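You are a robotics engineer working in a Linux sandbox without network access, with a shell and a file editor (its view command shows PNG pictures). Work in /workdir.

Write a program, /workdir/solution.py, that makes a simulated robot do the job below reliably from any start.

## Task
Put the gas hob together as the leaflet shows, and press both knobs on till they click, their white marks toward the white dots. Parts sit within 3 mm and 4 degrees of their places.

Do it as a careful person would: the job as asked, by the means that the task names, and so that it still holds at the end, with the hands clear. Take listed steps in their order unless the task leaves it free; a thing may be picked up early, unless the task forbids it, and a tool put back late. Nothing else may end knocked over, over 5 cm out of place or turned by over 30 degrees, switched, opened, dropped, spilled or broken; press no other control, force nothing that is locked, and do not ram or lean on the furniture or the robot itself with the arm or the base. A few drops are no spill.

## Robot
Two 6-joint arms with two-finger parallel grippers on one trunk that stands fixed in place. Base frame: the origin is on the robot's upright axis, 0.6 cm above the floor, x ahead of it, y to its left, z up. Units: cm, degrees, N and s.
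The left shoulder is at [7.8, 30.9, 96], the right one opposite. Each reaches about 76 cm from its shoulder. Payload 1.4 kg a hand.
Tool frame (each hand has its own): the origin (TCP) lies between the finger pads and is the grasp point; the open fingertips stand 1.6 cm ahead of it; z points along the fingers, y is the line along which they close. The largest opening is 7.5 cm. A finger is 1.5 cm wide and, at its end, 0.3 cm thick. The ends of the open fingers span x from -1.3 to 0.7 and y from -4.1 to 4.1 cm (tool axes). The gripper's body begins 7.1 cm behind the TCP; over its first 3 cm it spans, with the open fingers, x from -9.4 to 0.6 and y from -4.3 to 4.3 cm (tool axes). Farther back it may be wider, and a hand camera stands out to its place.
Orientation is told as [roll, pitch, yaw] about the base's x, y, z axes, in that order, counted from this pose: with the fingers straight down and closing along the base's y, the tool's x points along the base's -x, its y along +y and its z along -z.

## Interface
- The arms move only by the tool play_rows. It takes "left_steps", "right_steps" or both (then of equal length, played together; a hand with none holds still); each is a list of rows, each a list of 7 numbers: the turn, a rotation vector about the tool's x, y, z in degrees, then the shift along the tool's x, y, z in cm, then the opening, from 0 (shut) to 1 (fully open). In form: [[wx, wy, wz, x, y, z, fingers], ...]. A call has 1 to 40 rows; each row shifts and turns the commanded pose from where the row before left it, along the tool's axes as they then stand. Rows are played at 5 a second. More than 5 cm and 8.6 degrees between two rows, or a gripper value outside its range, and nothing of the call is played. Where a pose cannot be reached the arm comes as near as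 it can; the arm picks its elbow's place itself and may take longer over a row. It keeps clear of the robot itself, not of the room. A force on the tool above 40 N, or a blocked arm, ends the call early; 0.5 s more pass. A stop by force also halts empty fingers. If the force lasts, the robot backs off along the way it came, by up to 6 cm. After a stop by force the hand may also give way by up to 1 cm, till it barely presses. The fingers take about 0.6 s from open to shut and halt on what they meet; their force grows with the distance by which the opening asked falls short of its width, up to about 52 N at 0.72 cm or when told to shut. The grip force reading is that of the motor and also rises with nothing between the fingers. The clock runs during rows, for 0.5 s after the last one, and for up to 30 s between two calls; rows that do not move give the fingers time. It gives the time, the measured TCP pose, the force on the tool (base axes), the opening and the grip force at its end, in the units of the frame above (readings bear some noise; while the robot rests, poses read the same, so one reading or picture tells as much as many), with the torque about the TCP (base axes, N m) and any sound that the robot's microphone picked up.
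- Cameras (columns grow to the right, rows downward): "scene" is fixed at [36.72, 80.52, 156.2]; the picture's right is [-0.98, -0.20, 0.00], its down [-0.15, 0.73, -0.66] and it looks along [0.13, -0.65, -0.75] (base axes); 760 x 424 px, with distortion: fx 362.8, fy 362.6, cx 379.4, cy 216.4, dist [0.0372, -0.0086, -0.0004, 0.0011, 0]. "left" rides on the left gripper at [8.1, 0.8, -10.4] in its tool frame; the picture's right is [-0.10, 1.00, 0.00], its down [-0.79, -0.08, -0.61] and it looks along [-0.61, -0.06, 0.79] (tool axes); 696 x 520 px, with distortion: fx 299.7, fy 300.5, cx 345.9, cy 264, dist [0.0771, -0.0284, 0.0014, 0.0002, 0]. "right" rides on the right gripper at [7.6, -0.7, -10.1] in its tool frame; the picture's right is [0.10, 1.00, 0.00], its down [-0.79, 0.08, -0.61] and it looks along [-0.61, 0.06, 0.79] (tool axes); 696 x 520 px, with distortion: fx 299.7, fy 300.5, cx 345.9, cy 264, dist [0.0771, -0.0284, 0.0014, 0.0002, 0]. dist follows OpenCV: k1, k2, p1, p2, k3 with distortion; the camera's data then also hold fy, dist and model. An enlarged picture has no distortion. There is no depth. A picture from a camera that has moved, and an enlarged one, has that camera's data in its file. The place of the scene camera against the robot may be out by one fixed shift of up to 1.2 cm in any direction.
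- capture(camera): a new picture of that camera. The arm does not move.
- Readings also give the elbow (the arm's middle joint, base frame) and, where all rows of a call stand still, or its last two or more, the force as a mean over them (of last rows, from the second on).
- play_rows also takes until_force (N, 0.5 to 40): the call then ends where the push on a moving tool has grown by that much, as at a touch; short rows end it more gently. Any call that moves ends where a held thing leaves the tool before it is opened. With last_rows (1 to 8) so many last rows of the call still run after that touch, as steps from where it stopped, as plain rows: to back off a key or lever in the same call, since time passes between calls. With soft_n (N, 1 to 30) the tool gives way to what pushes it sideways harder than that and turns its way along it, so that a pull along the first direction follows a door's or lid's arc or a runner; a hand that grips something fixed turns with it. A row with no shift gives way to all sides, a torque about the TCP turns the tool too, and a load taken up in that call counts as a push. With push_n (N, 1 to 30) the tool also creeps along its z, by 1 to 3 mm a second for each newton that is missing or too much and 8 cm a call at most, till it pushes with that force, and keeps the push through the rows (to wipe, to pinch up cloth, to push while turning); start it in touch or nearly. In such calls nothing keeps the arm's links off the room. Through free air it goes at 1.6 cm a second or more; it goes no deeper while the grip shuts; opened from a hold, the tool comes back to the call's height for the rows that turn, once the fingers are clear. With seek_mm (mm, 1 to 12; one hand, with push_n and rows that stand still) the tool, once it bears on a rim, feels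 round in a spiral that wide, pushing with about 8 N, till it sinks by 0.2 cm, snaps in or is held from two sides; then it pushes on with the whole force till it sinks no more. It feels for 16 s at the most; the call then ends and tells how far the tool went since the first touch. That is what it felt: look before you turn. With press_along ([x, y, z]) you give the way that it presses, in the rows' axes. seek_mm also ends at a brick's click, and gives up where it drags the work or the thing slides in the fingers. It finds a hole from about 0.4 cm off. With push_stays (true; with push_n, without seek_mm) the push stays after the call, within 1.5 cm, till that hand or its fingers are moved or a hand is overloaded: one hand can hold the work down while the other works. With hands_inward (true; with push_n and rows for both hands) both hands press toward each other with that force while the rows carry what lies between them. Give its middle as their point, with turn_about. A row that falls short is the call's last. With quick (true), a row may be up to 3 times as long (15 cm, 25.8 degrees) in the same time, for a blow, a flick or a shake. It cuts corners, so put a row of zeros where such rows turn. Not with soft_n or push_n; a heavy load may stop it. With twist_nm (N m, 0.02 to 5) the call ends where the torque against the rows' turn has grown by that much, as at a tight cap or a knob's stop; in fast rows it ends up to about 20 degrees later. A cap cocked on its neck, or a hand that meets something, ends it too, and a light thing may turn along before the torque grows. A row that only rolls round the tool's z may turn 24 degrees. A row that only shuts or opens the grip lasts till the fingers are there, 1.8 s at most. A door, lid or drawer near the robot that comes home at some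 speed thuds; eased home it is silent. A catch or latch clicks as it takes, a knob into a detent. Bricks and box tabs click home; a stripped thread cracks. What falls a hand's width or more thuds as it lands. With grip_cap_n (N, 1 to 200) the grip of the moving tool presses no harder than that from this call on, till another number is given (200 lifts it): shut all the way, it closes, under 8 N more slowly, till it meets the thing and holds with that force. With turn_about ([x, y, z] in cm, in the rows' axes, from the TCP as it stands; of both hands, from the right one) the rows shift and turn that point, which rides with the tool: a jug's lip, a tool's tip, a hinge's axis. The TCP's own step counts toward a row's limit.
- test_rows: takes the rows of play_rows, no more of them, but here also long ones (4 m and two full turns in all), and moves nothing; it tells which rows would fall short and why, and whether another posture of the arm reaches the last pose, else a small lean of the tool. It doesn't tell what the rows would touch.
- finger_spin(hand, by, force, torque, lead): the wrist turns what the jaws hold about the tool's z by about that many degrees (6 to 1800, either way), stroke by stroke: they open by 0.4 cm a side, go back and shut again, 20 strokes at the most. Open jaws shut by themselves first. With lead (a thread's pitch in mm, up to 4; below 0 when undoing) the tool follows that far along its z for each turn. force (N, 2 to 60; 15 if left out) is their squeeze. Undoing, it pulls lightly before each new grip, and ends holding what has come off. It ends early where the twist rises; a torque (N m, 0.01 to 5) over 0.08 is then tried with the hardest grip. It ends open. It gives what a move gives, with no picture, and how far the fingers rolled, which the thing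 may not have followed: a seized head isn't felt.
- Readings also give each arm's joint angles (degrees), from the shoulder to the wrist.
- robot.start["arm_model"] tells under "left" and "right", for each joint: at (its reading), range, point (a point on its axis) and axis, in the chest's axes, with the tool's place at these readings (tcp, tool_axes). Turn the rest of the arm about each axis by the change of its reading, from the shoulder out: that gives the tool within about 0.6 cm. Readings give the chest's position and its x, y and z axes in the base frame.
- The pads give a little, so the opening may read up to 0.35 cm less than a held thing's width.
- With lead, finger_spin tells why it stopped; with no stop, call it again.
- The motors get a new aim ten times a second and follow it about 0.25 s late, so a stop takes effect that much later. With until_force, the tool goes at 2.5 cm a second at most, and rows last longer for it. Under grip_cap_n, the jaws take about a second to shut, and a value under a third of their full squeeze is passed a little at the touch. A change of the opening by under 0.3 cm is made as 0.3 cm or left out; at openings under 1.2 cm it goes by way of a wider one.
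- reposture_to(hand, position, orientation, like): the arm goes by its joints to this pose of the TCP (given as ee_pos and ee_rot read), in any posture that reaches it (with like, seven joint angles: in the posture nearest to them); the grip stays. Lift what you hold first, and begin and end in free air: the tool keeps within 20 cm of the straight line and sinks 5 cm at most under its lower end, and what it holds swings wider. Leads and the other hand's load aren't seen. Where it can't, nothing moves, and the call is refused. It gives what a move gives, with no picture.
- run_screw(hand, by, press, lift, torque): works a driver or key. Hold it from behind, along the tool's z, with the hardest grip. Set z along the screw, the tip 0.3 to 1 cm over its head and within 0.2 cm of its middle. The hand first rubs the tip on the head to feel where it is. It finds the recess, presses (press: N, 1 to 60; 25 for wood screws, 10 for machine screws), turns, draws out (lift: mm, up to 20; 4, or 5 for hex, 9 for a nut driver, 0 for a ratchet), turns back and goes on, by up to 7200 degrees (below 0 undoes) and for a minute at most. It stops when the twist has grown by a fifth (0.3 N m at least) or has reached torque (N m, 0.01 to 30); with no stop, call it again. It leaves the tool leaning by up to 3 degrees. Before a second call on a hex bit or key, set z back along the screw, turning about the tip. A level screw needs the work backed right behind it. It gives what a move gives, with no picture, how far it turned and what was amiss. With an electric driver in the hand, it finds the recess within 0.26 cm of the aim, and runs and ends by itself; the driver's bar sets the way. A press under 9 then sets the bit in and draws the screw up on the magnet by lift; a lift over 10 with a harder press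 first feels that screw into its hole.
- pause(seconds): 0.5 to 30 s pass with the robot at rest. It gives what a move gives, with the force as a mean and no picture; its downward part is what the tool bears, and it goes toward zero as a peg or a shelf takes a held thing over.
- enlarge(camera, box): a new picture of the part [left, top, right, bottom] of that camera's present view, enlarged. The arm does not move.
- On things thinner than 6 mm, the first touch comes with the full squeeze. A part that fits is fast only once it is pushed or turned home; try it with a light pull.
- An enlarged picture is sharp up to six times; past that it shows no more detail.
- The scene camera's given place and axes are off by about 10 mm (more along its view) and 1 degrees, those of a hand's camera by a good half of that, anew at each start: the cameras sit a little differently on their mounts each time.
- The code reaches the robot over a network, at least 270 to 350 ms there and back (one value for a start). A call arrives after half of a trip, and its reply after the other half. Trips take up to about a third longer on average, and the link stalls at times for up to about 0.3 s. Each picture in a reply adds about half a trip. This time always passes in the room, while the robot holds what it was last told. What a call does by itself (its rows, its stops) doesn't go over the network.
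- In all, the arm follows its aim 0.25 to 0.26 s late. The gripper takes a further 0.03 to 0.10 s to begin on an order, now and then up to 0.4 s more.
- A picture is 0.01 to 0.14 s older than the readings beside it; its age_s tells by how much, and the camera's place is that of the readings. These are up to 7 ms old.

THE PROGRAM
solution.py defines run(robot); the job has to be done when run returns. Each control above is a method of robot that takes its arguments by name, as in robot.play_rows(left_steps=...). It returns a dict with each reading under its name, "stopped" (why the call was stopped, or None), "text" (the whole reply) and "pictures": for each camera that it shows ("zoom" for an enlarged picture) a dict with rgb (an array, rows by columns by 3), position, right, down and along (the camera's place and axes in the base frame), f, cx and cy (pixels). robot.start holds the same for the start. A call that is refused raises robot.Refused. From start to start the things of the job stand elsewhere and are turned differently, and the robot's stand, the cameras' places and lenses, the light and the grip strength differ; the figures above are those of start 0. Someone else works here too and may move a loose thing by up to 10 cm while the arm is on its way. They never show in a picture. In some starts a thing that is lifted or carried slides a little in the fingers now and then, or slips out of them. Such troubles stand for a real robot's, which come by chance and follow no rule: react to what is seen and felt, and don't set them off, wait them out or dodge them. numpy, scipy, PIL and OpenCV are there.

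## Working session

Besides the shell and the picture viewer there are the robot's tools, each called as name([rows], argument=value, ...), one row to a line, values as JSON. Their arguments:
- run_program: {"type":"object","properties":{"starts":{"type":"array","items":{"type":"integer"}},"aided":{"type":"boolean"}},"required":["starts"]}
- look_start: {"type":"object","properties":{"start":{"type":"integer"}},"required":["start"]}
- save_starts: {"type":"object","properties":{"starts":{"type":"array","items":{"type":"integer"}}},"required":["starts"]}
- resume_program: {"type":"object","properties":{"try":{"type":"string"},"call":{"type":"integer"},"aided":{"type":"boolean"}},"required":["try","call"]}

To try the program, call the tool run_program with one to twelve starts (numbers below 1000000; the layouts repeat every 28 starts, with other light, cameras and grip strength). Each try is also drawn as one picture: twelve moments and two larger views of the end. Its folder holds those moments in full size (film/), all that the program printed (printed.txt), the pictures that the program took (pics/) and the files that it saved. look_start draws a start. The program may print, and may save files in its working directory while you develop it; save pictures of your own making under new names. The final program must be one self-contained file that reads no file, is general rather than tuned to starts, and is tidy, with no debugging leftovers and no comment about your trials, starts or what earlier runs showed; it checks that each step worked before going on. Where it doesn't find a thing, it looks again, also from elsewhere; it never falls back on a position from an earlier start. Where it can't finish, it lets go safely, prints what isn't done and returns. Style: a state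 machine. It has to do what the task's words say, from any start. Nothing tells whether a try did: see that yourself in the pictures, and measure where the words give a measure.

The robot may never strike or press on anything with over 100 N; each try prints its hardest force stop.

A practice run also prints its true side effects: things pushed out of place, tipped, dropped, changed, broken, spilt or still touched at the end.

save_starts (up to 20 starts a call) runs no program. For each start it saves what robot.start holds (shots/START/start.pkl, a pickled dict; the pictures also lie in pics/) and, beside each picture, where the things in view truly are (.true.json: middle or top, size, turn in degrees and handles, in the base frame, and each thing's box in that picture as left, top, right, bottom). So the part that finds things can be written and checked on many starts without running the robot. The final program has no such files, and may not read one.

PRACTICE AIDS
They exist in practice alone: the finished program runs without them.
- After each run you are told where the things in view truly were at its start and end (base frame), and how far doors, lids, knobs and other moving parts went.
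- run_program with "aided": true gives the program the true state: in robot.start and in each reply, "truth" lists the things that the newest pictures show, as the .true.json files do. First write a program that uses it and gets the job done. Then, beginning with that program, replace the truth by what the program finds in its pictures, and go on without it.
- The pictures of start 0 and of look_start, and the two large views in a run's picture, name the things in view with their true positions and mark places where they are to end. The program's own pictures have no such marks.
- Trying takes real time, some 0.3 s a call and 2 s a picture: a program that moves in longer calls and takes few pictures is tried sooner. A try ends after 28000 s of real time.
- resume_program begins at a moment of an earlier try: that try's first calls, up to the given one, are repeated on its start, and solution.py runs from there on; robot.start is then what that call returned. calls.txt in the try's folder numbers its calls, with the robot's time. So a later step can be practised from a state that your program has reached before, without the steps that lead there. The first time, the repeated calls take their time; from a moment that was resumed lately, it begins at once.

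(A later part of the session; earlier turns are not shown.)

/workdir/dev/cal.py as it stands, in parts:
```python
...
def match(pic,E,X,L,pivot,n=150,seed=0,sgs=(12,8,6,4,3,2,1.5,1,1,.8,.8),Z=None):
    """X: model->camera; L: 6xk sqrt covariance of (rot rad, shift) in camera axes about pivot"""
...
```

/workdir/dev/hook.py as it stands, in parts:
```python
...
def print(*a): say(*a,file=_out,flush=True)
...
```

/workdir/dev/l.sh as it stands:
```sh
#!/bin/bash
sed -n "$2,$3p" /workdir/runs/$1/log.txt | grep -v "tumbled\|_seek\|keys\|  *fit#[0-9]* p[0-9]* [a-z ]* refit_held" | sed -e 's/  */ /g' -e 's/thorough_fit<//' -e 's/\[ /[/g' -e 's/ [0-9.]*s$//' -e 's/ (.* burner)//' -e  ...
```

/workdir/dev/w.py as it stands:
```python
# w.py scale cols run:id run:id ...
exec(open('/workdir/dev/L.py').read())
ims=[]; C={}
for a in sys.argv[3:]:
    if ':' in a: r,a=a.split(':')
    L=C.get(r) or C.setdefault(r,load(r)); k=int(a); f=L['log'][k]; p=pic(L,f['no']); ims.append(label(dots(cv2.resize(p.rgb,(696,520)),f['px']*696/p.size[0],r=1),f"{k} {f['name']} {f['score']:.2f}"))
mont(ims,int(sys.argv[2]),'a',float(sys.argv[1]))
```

```bash
cd /workdir && dev/l.sh 034_start288 660 790 190
```

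```text
 open 7.5 -> 7.5
 fit#399 p154 hob sight<look<sight_hob sc 0.77 n 738 d [-0.11 0.17 -0.12 0.01 -0.11 -0.02]
 fit#400 p155 pan support refit<close_look sc 0.82 n 1481 d [0.34 -0.89 -0.09 0.04 0.01 -0.18]
 SEATED pan support [0.06 -0.02 -0.06] 0.2 -0.1
 call 519
== choose right pan support t1000.5
== locate right pan support t1000.5
 fit#401 p156 hob sight<look<locate sc 0.96 n 61 d [0.05 -0.06 -0.08 -0.04 0.01 -0.06]
 fit#402 p156 tray refit<scan sc 0.96 n 257 d [0.33 -0.16 0.1 -0.2 0.13 -0.13]
 fit#403 p156 pan support refit<scan sc 0.77 n 1018 d [-0.04 0.28 -0.14 -0.1 -0.15 -0.15]
 fit#404 p157 pan support refit<close_look sc 0.75 n 1932 d [-0.12 0.08 0.02 -0. 0.02 -0.02]
 fit#405 p156 tray level_tray<locate sc 0.93 n 255 d [0.29 0.03 0.06 0.03 -0.04 -0.04]
== plan left pan support t1012.3
 grasp left 4.7 [-0. -15. 45.] 0.8 CARRY part [30.97 53.08 75.07] 0.2
== approach left pan support t1012.3
 fit#406 p158 hob sight<look<approach sc 0.00 n 0 d [0. 0. 0. 0. -0. 0.]
 fit#407 p158 hob sight<look<approach sc 0.00 n 0 d [0. 0. 0. 0. -0. 0.]
 fit#408 p158 tray refit<scan sc 0.98 n 263 d [-0.09 -0.26 0.07 -0.08 0.25 0.1 ]
 fit#409 p158 pan support refit<scan sc 0.78 n 983 d [0.16 -0.19 0.18 -0.05 0.17 0.01]
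== pick left pan support t1018.2
 open 2.2 -> 2.19
 fit#410 p159 pan support refit<close_look sc 0.78 n 1944 d [-0.03 0.05 0.1 -0.03 0.01 -0.01]
 nudge 1 [0.45 -0.45 0.01 0.12 0.13 0.29] -> [-0.05 0.18 0.05 -0.05 -0.01 -0.11] 0.4 F[0.5 -0.6 1. ] t1026.8
 fit#411 p160 pan support refit<close_look sc 0.78 n 1967 d [-0.05 -0. -0.18 0.08 -0.11 -0. ]
 nudge 2 [0.44 -0.49 0.23 0.08 0.24 0.23] -> [0.13 -0.12 -0.14 0.02 0.07 0.03] 0.5 F[0.4 -0.8 -0.1] t1033.1
 fit#412 p161 pan support refit<close_look sc 0.78 n 1846 d [-0.03 -0.03 0.13 -0.08 0.09 0.02]
 nudge 8 [0.1 -0.16 -0.01 -0.05 0.16 -0.35] -> [0.49 0.01 -0.23 0. 0.02 -0.08] 1.1 F[0.2 -0.2 0.5] t1045.9
 shut {'grip_cap_n': 7} 0.58 8.0
 shut {'grip_cap_n': 200} 0.58 8.2
== lift left pan support t1050.7
 fit#413 p162 pan support refit_held<check_hold sc 0.77 n 1811 d [-7.02 3.52 -0.13 -0.04 -0.09 0. ]
== carry left pan support t1053.3
 fit#414 p163 hob sight<look<sight_hob sc 0.62 n 805 d [-0.1 0.13 0.11 -0.12 -0.12 -0.23]
 fit#415 p163 hob sight<look<sight_hob sc 0.62 n 805 d [-0.1 0.12 0.13 -0.12 -0.12 -0.24]
 fit#416 p164 pan support refit_held<check_hold sc 0.14 n 2064 d [3.25 -0.33 -0.16 -0.33 -0.17 -0.24]
 fit#417 p164 pan support refit_held<check_hold sc 0.15 n 2021 d [-0.46 -1.08 -0.1 -0.04 0.04 -0.08]
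 fit#418 p164 pan support refit_held<check_hold sc 0.17 n 2142 d [5.33 3.49 0.53 -0.09 0.32 -0.21]
 fit#419 p164 pan support refit_held<check_hold sc 0.15 n 2021 d [-0.46 -1.08 -0.1 -0.04 0.04 -0.08]
CARRY: the pan support is not seen in the fingers
== recover left pan support t1063.4
== set_down left pan support t1063.4
 fit#427 p165 hob sight<look<set_down sc 0.94 n 73 d [0. -0.01 0.01 0.02 0.05 0.01]
 push 4 [-0.21 0.49 -0.02 -0.25 -0.17 -0.46] [-1.4 0.1 1. ]
 open 2.2 -> 2.14
 open 7.5 -> 7.5
 call 556
== choose left pan support t1089.6
== locate left pan support t1089.6
 fit#428 p166 hob sight<look<locate sc 0.97 n 91 d [0.03 -0.03 -0.07 0.02 -0.04 0.03]
 fit#429 p166 tray refit<scan sc 0.98 n 211 d [-0.03 0.13 -0.16 0.02 -0.22 -0.21]
 fit#430 p166 pan support refit<scan sc 0.59 n 981 d [-0.09 -0.17 -0.41 -1.24 -0.84 -1.08]
 fit#431 p166 pan support refit<scan sc 0.75 n 890 d [-1.41 2.25 -0.1 -0.03 -0.03 -0.39]
 fit#480 p166 tray level_tray<locate sc 0.95 n 209 d [-0.26 -0.23 -0.07 -0.08 0.03 -0.03]
== plan left pan support t1093.3
 grasp left 4.7 [0. -15. -45.] 0.4 CARRY part [49.07 51.09 75.02] 0.2
== approach left pan support t1093.3
 fit#481 p168 hob sight<look<approach sc 0.97 n 127 d [0.01 -0.08 -0.03 0.02 0.14 -0.01]
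 fit#482 p168 tray refit<scan sc 0.99 n 207 d [-0.03 0.4 0.09 -0.09 -0.07 -0.1 ]
 fit#483 p168 pan support refit<scan sc 0.76 n 959 d [0.21 0.03 0.29 -0.06 0.02 0.05]
== pick left pan support t1120.5
 open 2.2 -> 2.21
 fit#484 p169 pan support refit<close_look sc 0.76 n 1942 d [0.04 0.1 0.05 0. -0.03 -0.02]
 nudge 0 [-0.08 -0.05 0.01 0.06 -0.01 -0.02] -> [-0.08 -0.05 0.01 0.06 -0.01 -0.02] 0.4 F[-0.5 -0.3 -0.3] t1127.4
 fit#485 p170 pan support refit<close_look sc 0.76 n 1968 d [-0.02 0.02 0.1 -0.03 0.01 -0.02]
 nudge 0 [-0.05 0.01 0.13 0. -0.06 -0.1 ] -> [-0.05 0.01 0.13 0. -0.06 -0.1 ] 0.5 F[0.3 0.7 1.2] t1130.8
 fit#486 p171 pan support refit<close_look sc 0.78 n 1877 d [-0.07 -0.02 -0.04 0. 0.03 0.02]
 nudge 8 [-0.12 -0. 0.09 0. -0.02 -0.48] -> [0.03 -0.29 -0.19 0. 0.02 0.09] 1.2 F[1. 0.1 0.9] t1143.6
 shut {'grip_cap_n': 7} 0.58 6.0
 shut {'grip_cap_n': 200} 0.54 56.8
== lift left pan support t1148.4
 fit#487 p172 pan support refit_held<check_hold sc 0.77 n 1727 d [0.03 -0.01 -0.09 0.02 -0.01 0.03]
== carry left pan support t1150.9
 fit#488 p173 hob sight<look<sight_hob sc 0.71 n 800 d [0.1 0.01 0.13 -0.01 0.08 0.04]
 fit#489 p174 pan support refit_held<check_hold sc 0.72 n 1726 d [-0.55 0.15 -0.05 -0. -0.01 0.01]
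== seat left pan support t1160.1
 fit#490 p175 hob sight<look<sight_hob sc 0.69 n 839 d [0. 0.01 -0.1 -0.01 -0.09 -0.01]
```

```bash
cd /workdir && grep -H "shut {'grip_cap_n': 200}" runs/0[23]*/log.txt | awk '{f=$NF+0; n++; if (f<35) print} END{print n}' | sed -e 's/  */ /g' | tail -50; grep -n "grip_cap" runs/034_start288/calls.txt | sed -n 18,26p | cut -c1-250; python3 dev/w.py 0.8 2 034_start288:413 414 416 488
```

```text
runs/022_start8/log.txt: shut {'grip_cap_n': 200} 0.22 7.3
runs/023_start117/log.txt: shut {'grip_cap_n': 200} 0.87 10.2
runs/023_start126/log.txt: shut {'grip_cap_n': 200} 0.58 10.3
runs/023_start129/log.txt: shut {'grip_cap_n': 200} 0.56 10.9
runs/023_start132/log.txt: shut {'grip_cap_n': 200} 0.88 8.9
runs/025_start10/log.txt: shut {'grip_cap_n': 200} 0.41 20.2
runs/027_start147/log.txt: shut {'grip_cap_n': 200} 0.58 11.1
runs/030_start140/log.txt: shut {'grip_cap_n': 200} 0.83 6.5
runs/030_start144/log.txt: shut {'grip_cap_n': 200} 0.87 9.2
runs/030_start149/log.txt: shut {'grip_cap_n': 200} 0.46 17.7
runs/031_start15/log.txt: shut {'grip_cap_n': 200} 0.81 30.4
runs/031_start20/log.txt: shut {'grip_cap_n': 200} 0.87 8.0
runs/031_start20/log.txt: shut {'grip_cap_n': 200} 0.58 9.3
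runs/031_start22/log.txt: shut {'grip_cap_n': 200} 0.84 7.6
runs/031_start22/log.txt: shut {'grip_cap_n': 200} 0.84 29.8
runs/031_start26/log.txt: shut {'grip_cap_n': 200} 0.88 6.2
runs/031_start26/log.txt: shut {'grip_cap_n': 200} 0.88 31.8
runs/032_start8/log.txt: shut {'grip_cap_n': 200} 0.88 29.4
runs/034_start285/log.txt: shut {'grip_cap_n': 200} 0.84 33.4
runs/034_start288/log.txt: shut {'grip_cap_n': 200} 0.58 8.2
runs/034_start294/log.txt: shut {'grip_cap_n': 200} 0.87 25.8
runs/034_start295/log.txt: shut {'grip_cap_n': 200} 0.84 32.5
runs/034_start302/log.txt: shut {'grip_cap_n': 200} 0.86 30.2
runs/034_start302/log.txt: shut {'grip_cap_n': 200} 0.82 30.5
764
```

View /workdir/view/a.png

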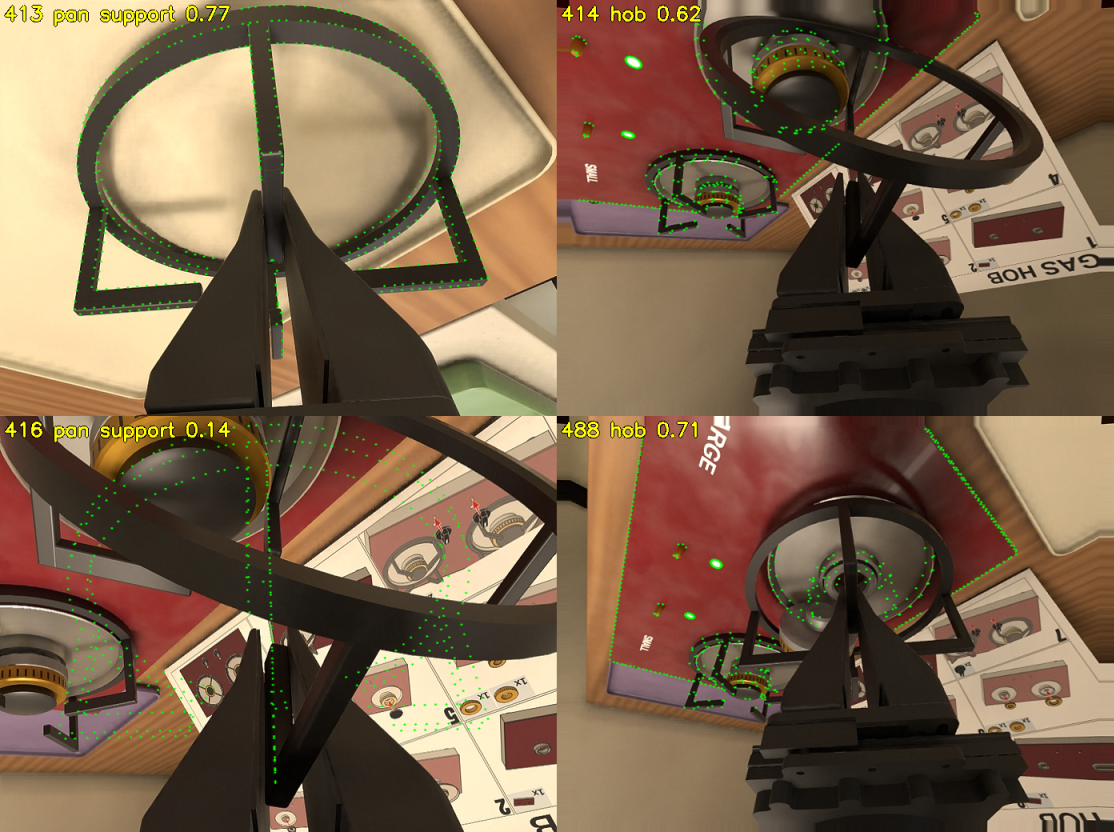

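```bash
cd /workdir && for r in 023_start126 023_start129 027_start147 031_start20 030_start140 030_start144 034_start294 034_start302; do echo "## $r"; grep -n "shut {'grip_cap_n': 200}" runs/$r/log.txt | awk '{if ($NF+0<35) print $1}' | tr -d : | while read n; do dev/l.sh $r $((n-1)) $((n+8)) 130; done; done; head -5 runs/034_start288/calls.txt; grep -c . runs/034_start288/calls.txt; sed -n 535,548p runs/034_start288/calls.txt | cut -c1-200
```

```text
## 023_start126
 shut {'grip_cap_n': 7} 0.58 10.9
 shut {'grip_cap_n': 200} 0.58 10.3
 fit#444 p154 pan support refit_held<check_hold sc 0.71 n 450 d [-5.68 6.21 -0.56 -0.01 -0.15 0.01]
== carry left pan support t928.4
 fit#445 p155 hob sight<look<sight_hob sc 0.70 n 443 d [-0.12 0.09 0.07 0.02 -0.07 0.01]
 fit#446 p156 pan support refit_held<check_hold sc 0.23 n 449 d [0.26 2.7 -0.84 0.09 -0.22 0.14]
 fit#447 p156 pan support refit_held<check_hold sc 0.24 n 450 d [0.29 0.7 -0.16 0. 0.01 0.05]
 fit#448 p156 pan support refit_held<check_hold sc 0.62 n 450 d [9.47 8.88 0.05 -0.11 0.12 0.06]
 fit#449 p156 pan support refit_held<check_hold sc 0.62 n 449 d [0.01 0.01 0. -0. 0. 0. ]
## 023_start129
 shut {'grip_cap_n': 7} 0.56 10.9
 shut {'grip_cap_n': 200} 0.56 10.9
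 fit#395 p161 pan support refit_held<check_hold sc 0.67 n 450 d [5.16 -2.9 0.12 0.09 0.01 -0.02]
## 027_start147
 shut {'grip_cap_n': 7} 0.58 10.8
 shut {'grip_cap_n': 200} 0.58 11.1
== lift left pan support t1065.6
 fit#546 p158 pan support refit_held<check_hold sc 0.75 n 1800 d [-4.07 4.23 0.28 -0.05 -0.04 0.01]
== carry left pan support t1068.2
 fit#547 p159 hob sight<look<sight_hob sc 0.73 n 709 d [-0.06 -0.11 0.07 -0.01 -0.03 0.01]
 fit#548 p160 pan support refit_held<check_hold sc 0.21 n 1855 d [0.03 1.29 -0.37 0. -0.11 0.1 ]
 fit#549 p160 pan support refit_held<check_hold sc 0.21 n 1857 d [0.08 0.3 -0.07 0. 0. 0.03]
 fit#550 p160 pan support refit_held<check_hold sc 0.69 n 1861 d [11.16 9.07 0.03 -0.11 0.14 0.07]
## 031_start20
 shut {'grip_cap_n': 7} 0.87 8.3
 shut {'grip_cap_n': 200} 0.87 8.0
== lift left large base t384.6
 fit#318 p64 large base refit_held<check_hold sc 0.73 n 1387 d [2.57 -2.24 -1.59 0.04 -0.18 0.07]
DROP large base [63.73 18.91 81.89] True
 open 2.1 -> 2.15
 open 0.0 -> 0.0
CARRY: forced drop
== recover left large base t396.2
 open 2.1 -> 2.09
 shut {'grip_cap_n': 7} 0.58 10.8
 shut {'grip_cap_n': 200} 0.58 9.3
== lift left pan support t1461.3
 fit#1040 p213 pan support refit_held<check_hold sc 0.72 n 1887 d [-2.64 4.2 -0.2 -0.05 -0.04 -0. ]
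DROP pan support [55.5 22.46 86.63] True
 open 2.2 -> 2.17
 open 0.0 -> 0.0
CARRY: forced drop
== recover left pan support t1474.8
 open 2.2 -> 2.2
## 030_start140
 shut {'grip_cap_n': 7} 0.83 5.7
 shut {'grip_cap_n': 200} 0.83 6.5
== lift left large base t324.6
 fit#254 p57 large base refit_held<check_hold sc 0.77 n 1476 d [5.22 -4.27 -1.51 -0.02 -0.13 -0.06]
== carry left large base t327.2
 fit#255 p58 hob sight<look<sight_hob sc 0.79 n 646 d [-0.13 -0.15 -0. -0.02 -0.04 0.04]
 fit#256 p59 large base refit_held<check_hold sc 0.78 n 1527 d [0.01 0.05 0.05 0.01 -0. -0. ]
== seat left large base t335.0
 fit#257 p60 hob sight<look<sight_hob sc 0.81 n 505 d [0. -0.02 -0.03 0.01 0.02 -0.05]
 fit#258 p61 large base refit_held<check_hold sc 0.77 n 1527 d [0.02 0.02 0.01 0. 0. 0. ]
## 030_start144
 shut {'grip_cap_n': 7} 0.87 8.8
 shut {'grip_cap_n': 200} 0.87 9.2
== lift left large base t349.9
 fit#216 p57 large base refit_held<check_hold sc 0.75 n 1426 d [2.25 -3.16 -1.71 0.02 -0.18 0.08]
== carry left large base t352.3
 fit#217 p58 hob sight<look<sight_hob sc 0.73 n 641 d [-0.14 -0.24 0. -0.05 0.01 0.04]
 fit#218 p59 large base refit_held<check_hold sc 0.76 n 1426 d [-0.02 0.03 0.05 0.01 -0. -0. ]
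== seat left large base t359.5
 fit#219 p60 hob sight<look<sight_hob sc 0.80 n 518 d [-0.07 0.02 -0.05 0.01 0.03 -0.04]
 fit#220 p61 large base refit_held<check_hold sc 0.77 n 1425 d [-0.01 0.01 0.02 0. -0. -0. ]
## 034_start294
 shut {'grip_cap_n': 7} 0.87 25.6
 shut {'grip_cap_n': 200} 0.87 25.8
== lift left large base t345.0
 fit#308 p60 large base refit_held<check_hold sc 0.84 n 1407 d [4.09 -4.24 -2.65 -0.01 -0.28 0.02]
== carry left large base t347.5
 fit#309 p61 hob sight<look<sight_hob sc 0.72 n 846 d [-0.22 -0.07 -0.11 -0.09 0.03 0.04]
 fit#310 p62 large base refit_held<check_hold sc 0.79 n 1331 d [-0. 0.11 0.08 0.01 -0. -0. ]
== seat left large base t360.2
 fit#311 p63 hob sight<look<sight_hob sc 0.75 n 733 d [-0.04 -0.03 -0.14 -0.06 -0.1 -0.02]
 fit#312 p64 large base refit_held<check_hold sc 0.80 n 1332 d [-0.01 0.02 0.01 0. 0. -0. ]
## 034_start302
 shut {'grip_cap_n': 7} 0.86 29.9
 shut {'grip_cap_n': 200} 0.86 30.2
== lift left large base t335.6
 fit#266 p57 large base refit_held<check_hold sc 0.81 n 1266 d [3.91 -4.16 -2.61 -0.08 -0.26 0.08]
== carry left large base t338.0
 fit#267 p58 hob sight<look<sight_hob sc 0.76 n 618 d [-0.26 -0.07 -0.22 0.01 0.12 0.05]
 fit#268 p59 large base refit_held<check_hold sc 0.79 n 1282 d [-0.12 -0.03 -0.02 -0. 0. 0. ]
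== seat left large base t345.2
 fit#269 p60 hob sight<look<sight_hob sc 0.71 n 532 d [-0.05 -0.01 -0.03 -0.08 -0.1 -0.06]
 fit#270 p61 large base refit_held<check_hold sc 0.79 n 1285 d [-0.07 -0.02 0.01 0. -0. -0. ]
 shut {'grip_cap_n': 7} 0.82 31.1
 shut {'grip_cap_n': 200} 0.82 30.5
== lift right small base t437.9
 fit#289 p71 small base refit_held<check_hold sc 0.79 n 1276 d [-3.05 -4.09 1.83 0.01 0.13 0. ]
== carry right small base t440.3
 fit#290 p72 hob sight<look<sight_hob sc 0.70 n 792 d [0.19 0.12 0.19 -0.07 0.11 0.08]
 fit#291 p73 small base refit_held<check_hold sc 0.72 n 1302 d [0.34 -0.15 0.01 0. 0.01 -0.01]
== seat right small base t448.8
 fit#292 p74 hob sight<look<sight_hob sc 0.69 n 690 d [-0.01 -0.04 0.05 0.01 -0.02 -0.04]
 fit#293 p75 small base refit_held<check_hold sc 0.74 n 1304 d [0.14 -0.05 0.05 -0.01 -0. 0. ]
1 1.1 s reposture_to
2 2.4 s reposture_to
3 6.0 s play_rows
4 8.6 s play_rows
5 9.0 s capture
799
535 1035.4 s play_rows
536 1036.9 s play_rows
537 1038.3 s play_rows
538 1040.0 s play_rows
539 1041.5 s play_rows
540 1042.9 s play_rows
541 1044.4 s play_rows
542 1045.9 s play_rows
543 1049.2 s play_rows
544 1050.7 s play_rows
545 1053.3 s play_rows
546 1053.7 s enlarge
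547 1063.4 s play_rows
548 1063.8 s capture
```

```bash
cd /workdir && cat > dev/a6.py <<'E'
import glob,re,collections,sys
import numpy as np
D=collections.defaultdict(list)
for f in sorted(glob.glob('runs/%s*/log.txt'%(sys.argv[1] if len(sys.argv)>1 else '0[23]'))):
    name=None; a=None
    for l in open(f):
        m=re.match(r'== pick (\w+) (.*?) (\(|t\d)',l)
        if m: name=m.group(2); side=m.group(1); a=None
        m=re.match(r"\s+shut \{'grip_cap_n': (\d+)\} (\S+) (\S+)",l)
        if m:
            if m.group(1)!='200': a=(float(m.group(2)),float(m.group(3)))
            else: D[name].append((a,(float(m.group(2)),float(m.group(3))),f.split('/')[1],side))
for n,v in D.items():
    print(n,len(v))
    v=[x for x in v if x[0]]
    if not v: continue
    if 'support' in n:
        for x in sorted(v,key=lambda x:x[0][1]): print('  ',x[0],x[1],x[3][0],end=';')
        print()
    else:
        print('  first',np.percentile([x[0][1] for x in v],[0,10,50,90,100]),'second',np.percentile([x[1][1] for x in v],[0,10,50,90,100]))
E
python3 dev/a6.py
```

```text
drip plate 131
  first [ 4.2  5.9  6.9 10.3 10.9] second [ 7.3  46.57 49.9  54.09 56.  ]
large burner base 67
  first [ 4.2   6.78  8.5   9.88 33.5 ] second [ 6.2 19.2 52.6 57.2 59.9]
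small burner base 64
  first [ 4.7   5.7   6.6  21.01 33.2 ] second [10.2  39.37 49.85 55.94 57.4 ]
small flame ring 70
  first [ 4.1   5.69  7.1  10.5  11.6 ] second [44.7  47.87 50.45 54.53 56.5 ]
large flame ring 63
  first [ 4.3   5.14  6.5   8.98 10.8 ] second [42.3  45.74 51.1  56.88 58.5 ]
large burner cap 59
  first [ 3.9   4.7   6.5  10.08 10.9 ] second [46.8  47.96 51.1  55.02 58.7 ]
small burner cap 63
  first [ 4.2   5.42  7.2  10.8  11.3 ] second [46.1  47.5  51.7  56.02 58.5 ]
pan support 104
   (0.58, 5.2) (0.55, 51.8) r;   (0.57, 5.4) (0.55, 50.9) r;   (0.58, 5.6) (0.54, 49.7) r;   (0.57, 5.6) (0.55, 52.8) l;   (0.58, 5.7) (0.54, 51.1) l;   (0.59, 5.8) (0.55, 50.0) r;   (0.59, 5.9) (0.55, 50.8) l;   (0.58, 5.9) (0.54, 51.6) r;   (0.58, 5.9) (0.54, 52.0) l;   (0.59, 5.9) (0.55, 52.9) l;   (0.59, 6.0) (0.56, 51.0) r;   (0.57, 6.0) (0.55, 51.1) l;   (0.57, 6.0) (0.55, 52.9) r;   (0.59, 6.0) (0.56, 51.2) l;   (0.58, 6.0) (0.54, 56.8) l;   (0.58, 6.1) (0.55, 53.3) r;   (0.58, 6.1) (0.54, 51.2) l;   (0.58, 6.1) (0.54, 52.6) l;   (0.59, 6.1) (0.55, 50.5) r;   (0.58, 6.1) (0.55, 52.9) l;   (0.59, 6.1) (0.55, 49.8) r;   (0.58, 6.1) (0.55, 52.0) l;   (0.57, 6.1) (0.55, 50.1) r;   (0.59, 6.1) (0.55, 53.1) r;   (0.59, 6.2) (0.56, 49.9) l;   (0.58, 6.2) (0.55, 53.6) r;   (0.58, 6.2) (0.54, 51.3) r;   (0.58, 6.2) (0.55, 53.7) r;   (0.57, 6.2) (0.55, 49.5) l;   (0.59, 6.3) (0.55, 50.4) r;   (0.59, 6.3) (0.55, 50.2) l;   (0.58, 6.4) (0.54, 56.7) l;   (0.59, 6.4) (0.56, 51.0) r;   (0.58, 6.4) (0.54, 54.5) r;   (0.58, 6.4) (0.54, 52.0) l;   (0.59, 6.4) (0.55, 49.7) l;   (0.57, 6.4) (0.53, 53.7) l;   (0.58, 6.4) (0.54, 51.1) l;   (0.59, 6.4) (0.55, 53.2) l;   (0.58, 6.4) (0.55, 52.8) r;   (0.57, 6.4) (0.55, 59.1) r;   (0.58, 6.5) (0.55, 54.0) l;   (0.58, 6.5) (0.55, 52.7) l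;   (0.59, 6.5) (0.56, 53.8) r;   (0.59, 6.5) (0.56, 53.3) r;   (0.59, 6.5) (0.55, 54.8) r;   (0.59, 6.5) (0.55, 53.9) l;   (0.58, 6.6) (0.54, 54.5) l;   (0.58, 6.6) (0.54, 52.3) r;   (0.59, 6.6) (0.53, 60.5) l;   (0.59, 6.6) (0.56, 51.2) r;   (0.59, 6.6) (0.55, 54.5) l;   (0.59, 6.6) (0.55, 54.0) r;   (0.56, 6.6) (0.56, 50.6) l;   (0.57, 6.7) (0.55, 56.6) r;   (0.58, 6.7) (0.55, 53.1) l;   (0.59, 6.7) (0.55, 52.6) l;   (0.57, 6.7) (0.54, 56.9) r;   (0.59, 6.7) (0.56, 57.6) r;   (0.56, 6.7) (0.56, 51.1) r;   (0.58, 6.8) (0.54, 54.9) l;   (0.58, 6.8) (0.55, 53.4) l;   (0.59, 6.8) (0.55, 52.1) r;   (0.59, 6.8) (0.55, 54.1) r;   (0.57, 6.9) (0.55, 57.0) l;   (0.58, 6.9) (0.54, 57.7) r;   (0.58, 6.9) (0.54, 50.7) r;   (0.59, 6.9) (0.55, 52.8) r;   (0.59, 6.9) (0.55, 54.7) l;   (0.59, 6.9) (0.55, 57.9) r;   (0.57, 6.9) (0.54, 57.0) l;   (0.59, 6.9) (0.55, 52.4) l;   (0.58, 6.9) (0.54, 57.0) r;   (0.58, 7.0) (0.54, 54.8) l;   (0.58, 7.0) (0.55, 52.9) r;   (0.58, 7.0) (0.54, 51.9) r;   (0.58, 7.0) (0.55, 59.1) r;   (0.58, 7.0) (0.54, 55.5) r;   (0.59, 7.0) (0.55, 58.3) l;   (0.58, 7.0) (0.55, 53.1) l;   (0.57, 7.0) (0.55, 59.1) r;   (0.57, 7.0) (0.54, 56.7) l;   (0.57, 7.0) (0.54, 57.1) l;   (0.59, 7.1) (0.56, 57.0) l;   (0.59, 7.1) (0.56, 53.5) l;   (0.59, 7.1) (0.56, 52.5) l;   (0.58, 7.1) (0.54, 56.9) r;   (0.58, 7.1) (0.54, 57.0) l;   (0.59, 7.1) (0.53, 60.3) r;   (0.58, 7.2) (0.54, 54.8) r;   (0.59, 7.2) (0.56, 53.7) l;   (0.57, 7.2) (0.55, 58.4) l;   (0.59, 7.2) (0.56, 57.1) l;   (0.58, 7.3) (0.55, 54.1) r;   (0.57, 7.4) (0.53, 58.2) r;   (0.57, 7.5) (0.53, 54.1) r;   (0.57, 7.6) (0.54, 57.0) r;   (0.58, 8.0) (0.58, 8.2) l;   (0.57, 8.0) (0.53, 58.0) l;   (0.59, 8.1) (0.56, 56.8) r;   (0.58, 10.8) (0.58, 11.1) l;   (0.58, 10.8) (0.58, 9.3) l;   (0.58, 10.9) (0.58, 10.3) l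;   (0.56, 10.9) (0.56, 10.9) l;
knob 143
  first [ 4.    4.82  6.5   7.6  11.8 ] second [43.1 47.3 52.6 57.2 59.2]
```

```bash
cd /workdir && cat > solution.py <<'E'
def run(robot):
    def show(t,r): print(t,r['left_gripper_width'],r['left_grip_force'],r['left_contact_force'],r['left_ee_pos'],r['clock'])
    z=[0]*6
    show('start',robot.start); print(robot.start['text'][-400:])
    show('same',robot.play_rows(left_steps=[z+[0]]*3))
    show('cap200',robot.play_rows(left_steps=[z+[0]]*3,grip_cap_n=200))
    show('cap60',robot.play_rows(left_steps=[z+[0]]*3,grip_cap_n=60))
    show('cap40',robot.play_rows(left_steps=[z+[0]]*3,grip_cap_n=40))
    show('cap200',robot.play_rows(left_steps=[z+[0]]*3,grip_cap_n=200))
    show('0.04',robot.play_rows(left_steps=[z+[0.045]]*3))
    show('0',robot.play_rows(left_steps=[z+[0]]*3))
    show('0.17',robot.play_rows(left_steps=[z+[0.17]]*3))
    show('0',robot.play_rows(left_steps=[z+[0]]*3))
E
```

```text
(no output)
```

resume_program(try="034_start288", call=544)

```text
start 288: the program ran to its end; ended at 1064 s after 9 calls; force stops 0; side effects: hob support large is still touched; picture: runs/035_start288/film.png
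truly, at the start (base frame, cm): gas hob middle [47.9, 13.3, 78.0], turned -75.0 degrees; drip plate middle [50.0, 58.0, 75.1], turned 105.0 degrees; large burner base middle [56.7, 46.3, 75.7], turned 105.0 degrees; large flame ring middle [47.0, 43.8, 75.3], turned 105.0 degrees; large burner cap middle [37.9, 41.1, 75.2], turned 105.0 degrees; pan support middle [31.6, 53.1, 77.5], turned -75.0 degrees; drip plate middle [71.9, -24.5, 75.1], turned 105.0 degrees; small burner base middle [74.6, -7.0, 75.7], turned -159.0 degrees; small flame ring middle [62.3, -13.6, 75.3], turned 105.0 degrees; small burner cap middle [54.7, -13.1, 75.2], turned 102.0 degrees; pan support middle [53.5, -29.4, 77.5], turned -75.0 degrees; gas knob middle [29.7, 38.8, 75.7], turned -110.0 degrees; gas knob middle [44.8, -17.9, 75.7], turned -40.0 degrees; purple burner tray middle [61.1, -23.0, 74.7], turned -75.0 degrees; cream burner tray middle [41.4, 51.4, 74.7], turned -75.0 degrees
truly, at the end (base frame, cm): gas hob middle [47.9, 13.3, 78.0], turned -75.0 degrees; drip plate middle [47.3, 24.5, 80.9], turned 59.0 degrees; large burner base middle [47.1, 24.4, 81.8], turned 104.0 degrees; large flame ring middle [47.1, 24.5, 83.3], turned 89.0 degrees; large burner cap middle [47.1, 24.5, 84.2], turned 90.0 degrees; pan support middle [31.6, 53.2, 77.5], turned -75.0 degrees; drip plate middle [52.9, 3.1, 80.9], turned -178.0 degrees; small burner base middle [52.9, 3.2, 81.8], turned -144.0 degrees; small flame ring middle [52.8, 3.2, 83.3], turned 120.0 degrees; small burner cap middle [52.8, 3.2, 84.2], turned 57.0 degrees; pan support middle [52.9, 3.1, 83.3], turned 15.0 degrees; gas knob middle [29.7, 38.8, 75.7], turned -110.0 degrees; gas knob middle [44.8, -17.9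, 75.7], turned -40.0 degrees; cream burner tray middle [41.4, 51.4, 74.7], turned -75.0 degrees; purple burner tray middle [61.1, -23.0, 74.7], turned -75.0 degrees
start 0.58 8.9 [-0.5, 0.2, 0.2] [28.79, 49.23, 80.73] 1050.7
.5, -1.2, -0.3]
right_mean force: [-0.96, -0.26, -0.33]
right_moment: [0.0, -0.01, 0.0]
right_gripper_width: 7.5
right_grip_force: 0.0
right_joint angles: [-8.9, -13.9, 0.0, 112.3, 68.4, 88.8, -10.2]
right_elbow: [1.69, -29.3, 121.62]
left joints allow a turn about the tool's z of: [140.0, -100.0]
chest position: [-0.01, -0.01, 96.01]
chest axes: [[1.0, 0.0, 0.0], [0.0, 1.0, 0.0], [0.0, 0.0, 1.0]]
same 0.58 8.7 [-0.1, 0.6, -0.6] [28.79, 49.23, 80.73] 1052.1
cap200 0.58 8.5 [0.3, -0.1, 0.3] [28.79, 49.23, 80.73] 1053.6
cap60 0.58 9.0 [0.8, 0.0, -0.5] [28.79, 49.23, 80.73] 1055.1
cap40 0.56 34.7 [0.7, 0.2, -0.7] [28.79, 49.23, 80.73] 1056.5
cap200 0.54 57.1 [-0.4, 0.0, -0.9] [28.79, 49.23, 80.73] 1058.0
0.04 0.58 17.6 [0.3, -0.8, -0.7] [28.79, 49.23, 80.73] 1059.5
0 0.54 56.8 [0.1, -0.4, 0.8] [28.79, 49.23, 80.73] 1061.0
0.17 1.25 0.0 [-0.1, -0.1, 0.6] [28.79, 49.23, 80.73] 1062.6
0 0.54 56.7 [-0.1, 0.0, -0.5] [28.79, 49.23, 80.73] 1064.3
```

```bash
cd /workdir && dev/l.sh 034_start283 762 795 190; echo; dev/l.sh 034_start288 880 908 190; echo;  dev/l.sh 034_start288 1005 1027 190; echo; dev/l.sh 034_start281 668 686 190; grep -c "out of reach" runs/03*/log.txt | grep -v ":0"
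```

```text
 fit#451 p179 knob refit<close_look sc 0.75 n 627 d [-0.5 -0.27 -2.33 -0.01 0.02 0.07]
 nudge 4 [0.36 -0.57 -0.1 0.29 0.07 0.06] -> [0.43 0.1 0.03 0.05 0.01 0.1 ] 0.3 F[0.2 0.4 -0.1] t1092.6
 fit#452 p180 knob refit<close_look sc 0.76 n 678 d [-0. -0.01 0.19 -0.09 0.1 -0.02]
 nudge 1 [0.25 -0.43 -0.07 0.22 0.13 -0.03] -> [0.06 -0.09 -0.07 0.06 0.05 0.01] 0.5 F[0.4 -0.1 -0.1] t1097.5
 fit#453 p181 knob refit<close_look sc 0.72 n 672 d [0.1 0.16 0.06 0.03 -0. -0.02]
 nudge 2 [0.15 0.07 -0.01 0.09 0.04 -0.41] -> [-0.16 0.25 0.01 -0.09 -0.08 0.02] 0.9 F[-0.5 0.1 -0.4] t1101.4
 shut {'grip_cap_n': 7} 1.3 6.5
 shut {'grip_cap_n': 200} 1.25 51.8
== lift right knob t1106.3
 fit#454 p182 knob refit_held<check_hold sc 0.75 n 507 d [0.22 0.67 -0.06 0.05 0.08 0.03]
== carry right knob t1109.1
 fit#455 p183 hob sight<look<sight_hob sc 0.80 n 1014 d [0.15 -0.07 -0.02 -0.03 -0.03 -0.04]
 fit#456 p184 knob refit_held<check_hold sc 0.79 n 507 d [-0.01 -0.17 0.04 0. -0. -0.01]
== seat right knob t1117.5
 fit#457 p185 hob sight<look<sight_hob sc 0.80 n 951 d [0.03 0.06 -0. -0.04 0. -0.04]
 fit#458 p186 knob refit_held<check_hold sc 0.77 n 508 d [0.04 0.01 -0.01 -0. 0. 0. ]
 nudge 5 [0.3 0.22 -0.15 -0.04 0.06 -0.41] -> [0.5 -0.07 -0.35 0.03 0.01 0.09] 0.6 F[0.9 0.3 -0.8] t1132.4
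 nudge 1 [0.5 -0.07 -0.35 0.03 0.01 -0.46] -> [0.68 -0.3 -0.33 0.02 0.01 -0.02] 0.5 F[-1. -1. -0.4] t1133.8
 nudge 1 [0.68 -0.3 -0.33 0.02 0.01 -0.42] -> [0.84 -0.53 -0.26 0.04 0.01 0.02] 0.7 F[-0.7 -0.5 -1.6] t1135.4
 height [-0.04 -0.01 0.48] open 1.25
== press right knob t1135.4
 SOUND heard snap
 push 10 [-0.44 0.07 -0.02 -0.02 -0.09 -0.74] [-0.4 0.2 10. ]
 push 8 [0.1 -0.05 -0.03 0.03 -0.01 0.16] [0. -0.7 5.6]
== inspect right knob t1138.5
INSPECT: the right arm stopped: out of reach
== recover right knob t1141.8
 open 2.9 -> 2.84
 open 7.5 -> 7.51
 call 579
== choose right knob t1147.9
== locate right knob t1147.9
 fit#459 p187 hob sight<look<locate sc 0.74 n 1073 d [-0.03 -0.07 -0.02 -0.05 -0.06 -0.03]

 fit#527 p200 knob refit<close_look sc 0.66 n 624 d [-0.14 0.1 0.11 -0.01 0.02 -0.02]
 nudge 1 [-0.47 0.43 0.16 -0.11 0.02 -0.44] -> [-0.4 -0.02 -0.03 0.04 -0. 0.05] 0.8 F[0.1 -0.1 -0.2] t1348.9
 shut {'grip_cap_n': 7} 1.31 6.1
 shut {'grip_cap_n': 200} 1.23 52.8
== lift right knob t1353.6
 fit#528 p201 knob refit_held<check_hold sc 0.70 n 460 d [-0.98 0.7 -0.46 -0.07 -0.02 0.06]
== carry right knob t1356.3
 fit#529 p202 hob sight<look<sight_hob sc 0.62 n 1094 d [0.06 0.05 -0.03 -0.02 0.07 -0.02]
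 fit#530 p202 hob sight<look<sight_hob sc 0.62 n 1094 d [0.07 0.04 -0.03 -0.02 0.06 -0.02]
 fit#531 p203 knob refit_held<check_hold sc 0.73 n 462 d [0.43 -0.85 0.41 0.05 0.01 -0.04]
== seat right knob t1365.1
 fit#532 p204 hob sight<look<sight_hob sc 0.63 n 1060 d [-0.02 0.01 -0.01 -0.04 0. 0.01]
 fit#533 p204 hob sight<look<sight_hob sc 0.62 n 1060 d [-0.02 0.03 -0.01 -0.04 0.01 0.02]
 fit#534 p205 knob refit_held<check_hold sc 0.73 n 462 d [0.15 0. 0.37 -0. -0. 0. ]
 nudge 8 [-0.46 0.2 -0.42 -0.17 0.06 -0.57] -> [-0.87 -0.63 -0. 0.01 0.02 -0.06] 1.1 F[0.6 1.3 0.6] t1386.6
 nudge 2 [-0.87 -0.63 -0. 0.01 0.02 -0.61] -> [-0.56 -0.76 0.05 0. 0.04 -0.1 ] 1.0 F[0.2 -0.3 0.8] t1389.5
 nudge 1 [-0.56 -0.76 0.05 0. 0.04 -0.5 ] -> [-0.44 -0.8 0.22 -0.05 0. -0.02] 0.7 F[-1.1 -0.2 -0.5] t1391.0
 height [0.05 -0. 0.52] open 1.23
== press right knob t1391.0
 SOUND heard snap
 push 10 [-0.35 0.58 0.16 -0.17 -0.01 -0.82] [0.7 2.1 9.8]
 push 8 [0.17 -0.26 -0.13 0.14 0.02 0.15] [-0.1 1. 5.3]
== inspect right knob t1394.3
INSPECT: the right arm stopped: out of reach
== recover right knob t1397.5
 open 2.9 -> 2.83
 open 7.5 -> 7.5
 call 714

 SOUND heard pop
 fit#617 p213 hob sight<look<sight_hob sc 0.62 n 1046 d [-0.02 0. 0.03 -0.01 0.01 -0.02]
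 fit#618 p213 hob sight<look<sight_hob sc 0.63 n 1045 d [-0.02 -0. 0.03 -0.02 0.02 -0.02]
 fit#619 p214 knob refit_held<check_hold sc 0.78 n 466 d [-0.24 -0.17 -0.75 0. 0.01 -0. ]
== seat left knob t1465.9
 fit#620 p215 hob sight<look<sight_hob sc 0.65 n 966 d [0.04 -0.05 -0.04 -0.01 -0.04 -0.01]
 fit#621 p216 knob refit_held<check_hold sc 0.77 n 466 d [0.24 0.06 0.8 0.01 -0. -0. ]
 nudge 2 [-0.17 -0.13 -0.87 0.04 -0.05 -0.23] -> [-0.14 -0.06 0.13 -0. 0.06 -0.1 ] 0.8 F[1. -1. -0.5] t1477.3
 nudge 2 [-0.14 -0.06 0.13 -0. 0.06 -0.65] -> [-0.7 -0.53 -0.16 0.05 -0.04 0.06] 0.6 F[0.4 -0.7 -1. ] t1480.2
 nudge 2 [-0.7 -0.53 -0.16 0.05 -0.04 -0.34] -> [-0.77 -0.74 0.06 0.06 -0.03 -0.04] 0.9 F[0.5 -1. -0.2] t1483.1
 height [-0.06 0.03 0.54] open 1.23
== press left knob t1483.1
 push 10 [0.14 0.36 -0.06 -0.19 0.03 -0.65] [0.9 0.4 11.6]
 SOUND heard snap
 push 15 [-0.01 -0.02 -0.03 -0.03 -0.03 -0.18] [0. 0.3 18.3]
 push 8 [-0.13 -0.34 0.1 0.19 0.02 0.21] [-0.3 0. 6. ]
== inspect left knob t1487.9
INSPECT: the left arm stopped: out of reach
== recover left knob t1491.1
 open 2.9 -> 2.85
 open 7.5 -> 7.5
 call 755

 fit#390 p165 knob refit<close_look sc 0.63 n 555 d [-0. -0.58 0.33 -0. -0.02 0.06]
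 fit#391 p164 tray level_tray<locate sc 0.97 n 240 d [-0.26 0.14 0.01 0.01 0.03 -0. ]
== plan left knob t970.9
 grasp left 0 [0. -15. -180.] 18.5 SET_DOWN part [23.72 34.34 74.83] 0.3
== approach left knob t970.9
 fit#392 p166 hob sight<look<approach sc 0.96 n 191 d [-0.05 -0.05 0.02 -0.03 0.03 0.02]
 fit#393 p166 tray refit<scan sc 0.97 n 273 d [-0.56 -0.06 0.19 0.28 -0.03 -0.55]
 fit#394 p166 knob refit<scan sc 0.62 n 212 d [-0.1 -0.01 1.05 0.07 -0.04 -0.09]
== pick left knob t986.0
 open 2.9 -> 2.91
 fit#395 p167 knob refit<close_look sc 0.68 n 647 d [0.09 0. -1.03 -0.01 -0.02 0.05]
 nudge 8 [0.26 -1.2 0.14 0.5 0.21 -0.29] -> [0.06 -0.68 0.09 0.23 0.13 -0.18] 1.8 F[0.5 0.8 -1. ] t1005.3
 fit#396 p168 knob refit<close_look sc 0.68 n 683 d [0.08 -0.07 -0.25 0.05 -0.08 0.01]
PICK: the left arm stopped: out of reach
== recover left knob t1008.9
 open 2.9 -> 2.91
 open 7.5 -> 7.45
 call 536
runs/034_start281/log.txt:2
runs/034_start283/log.txt:2
runs/034_start288/log.txt:4
```

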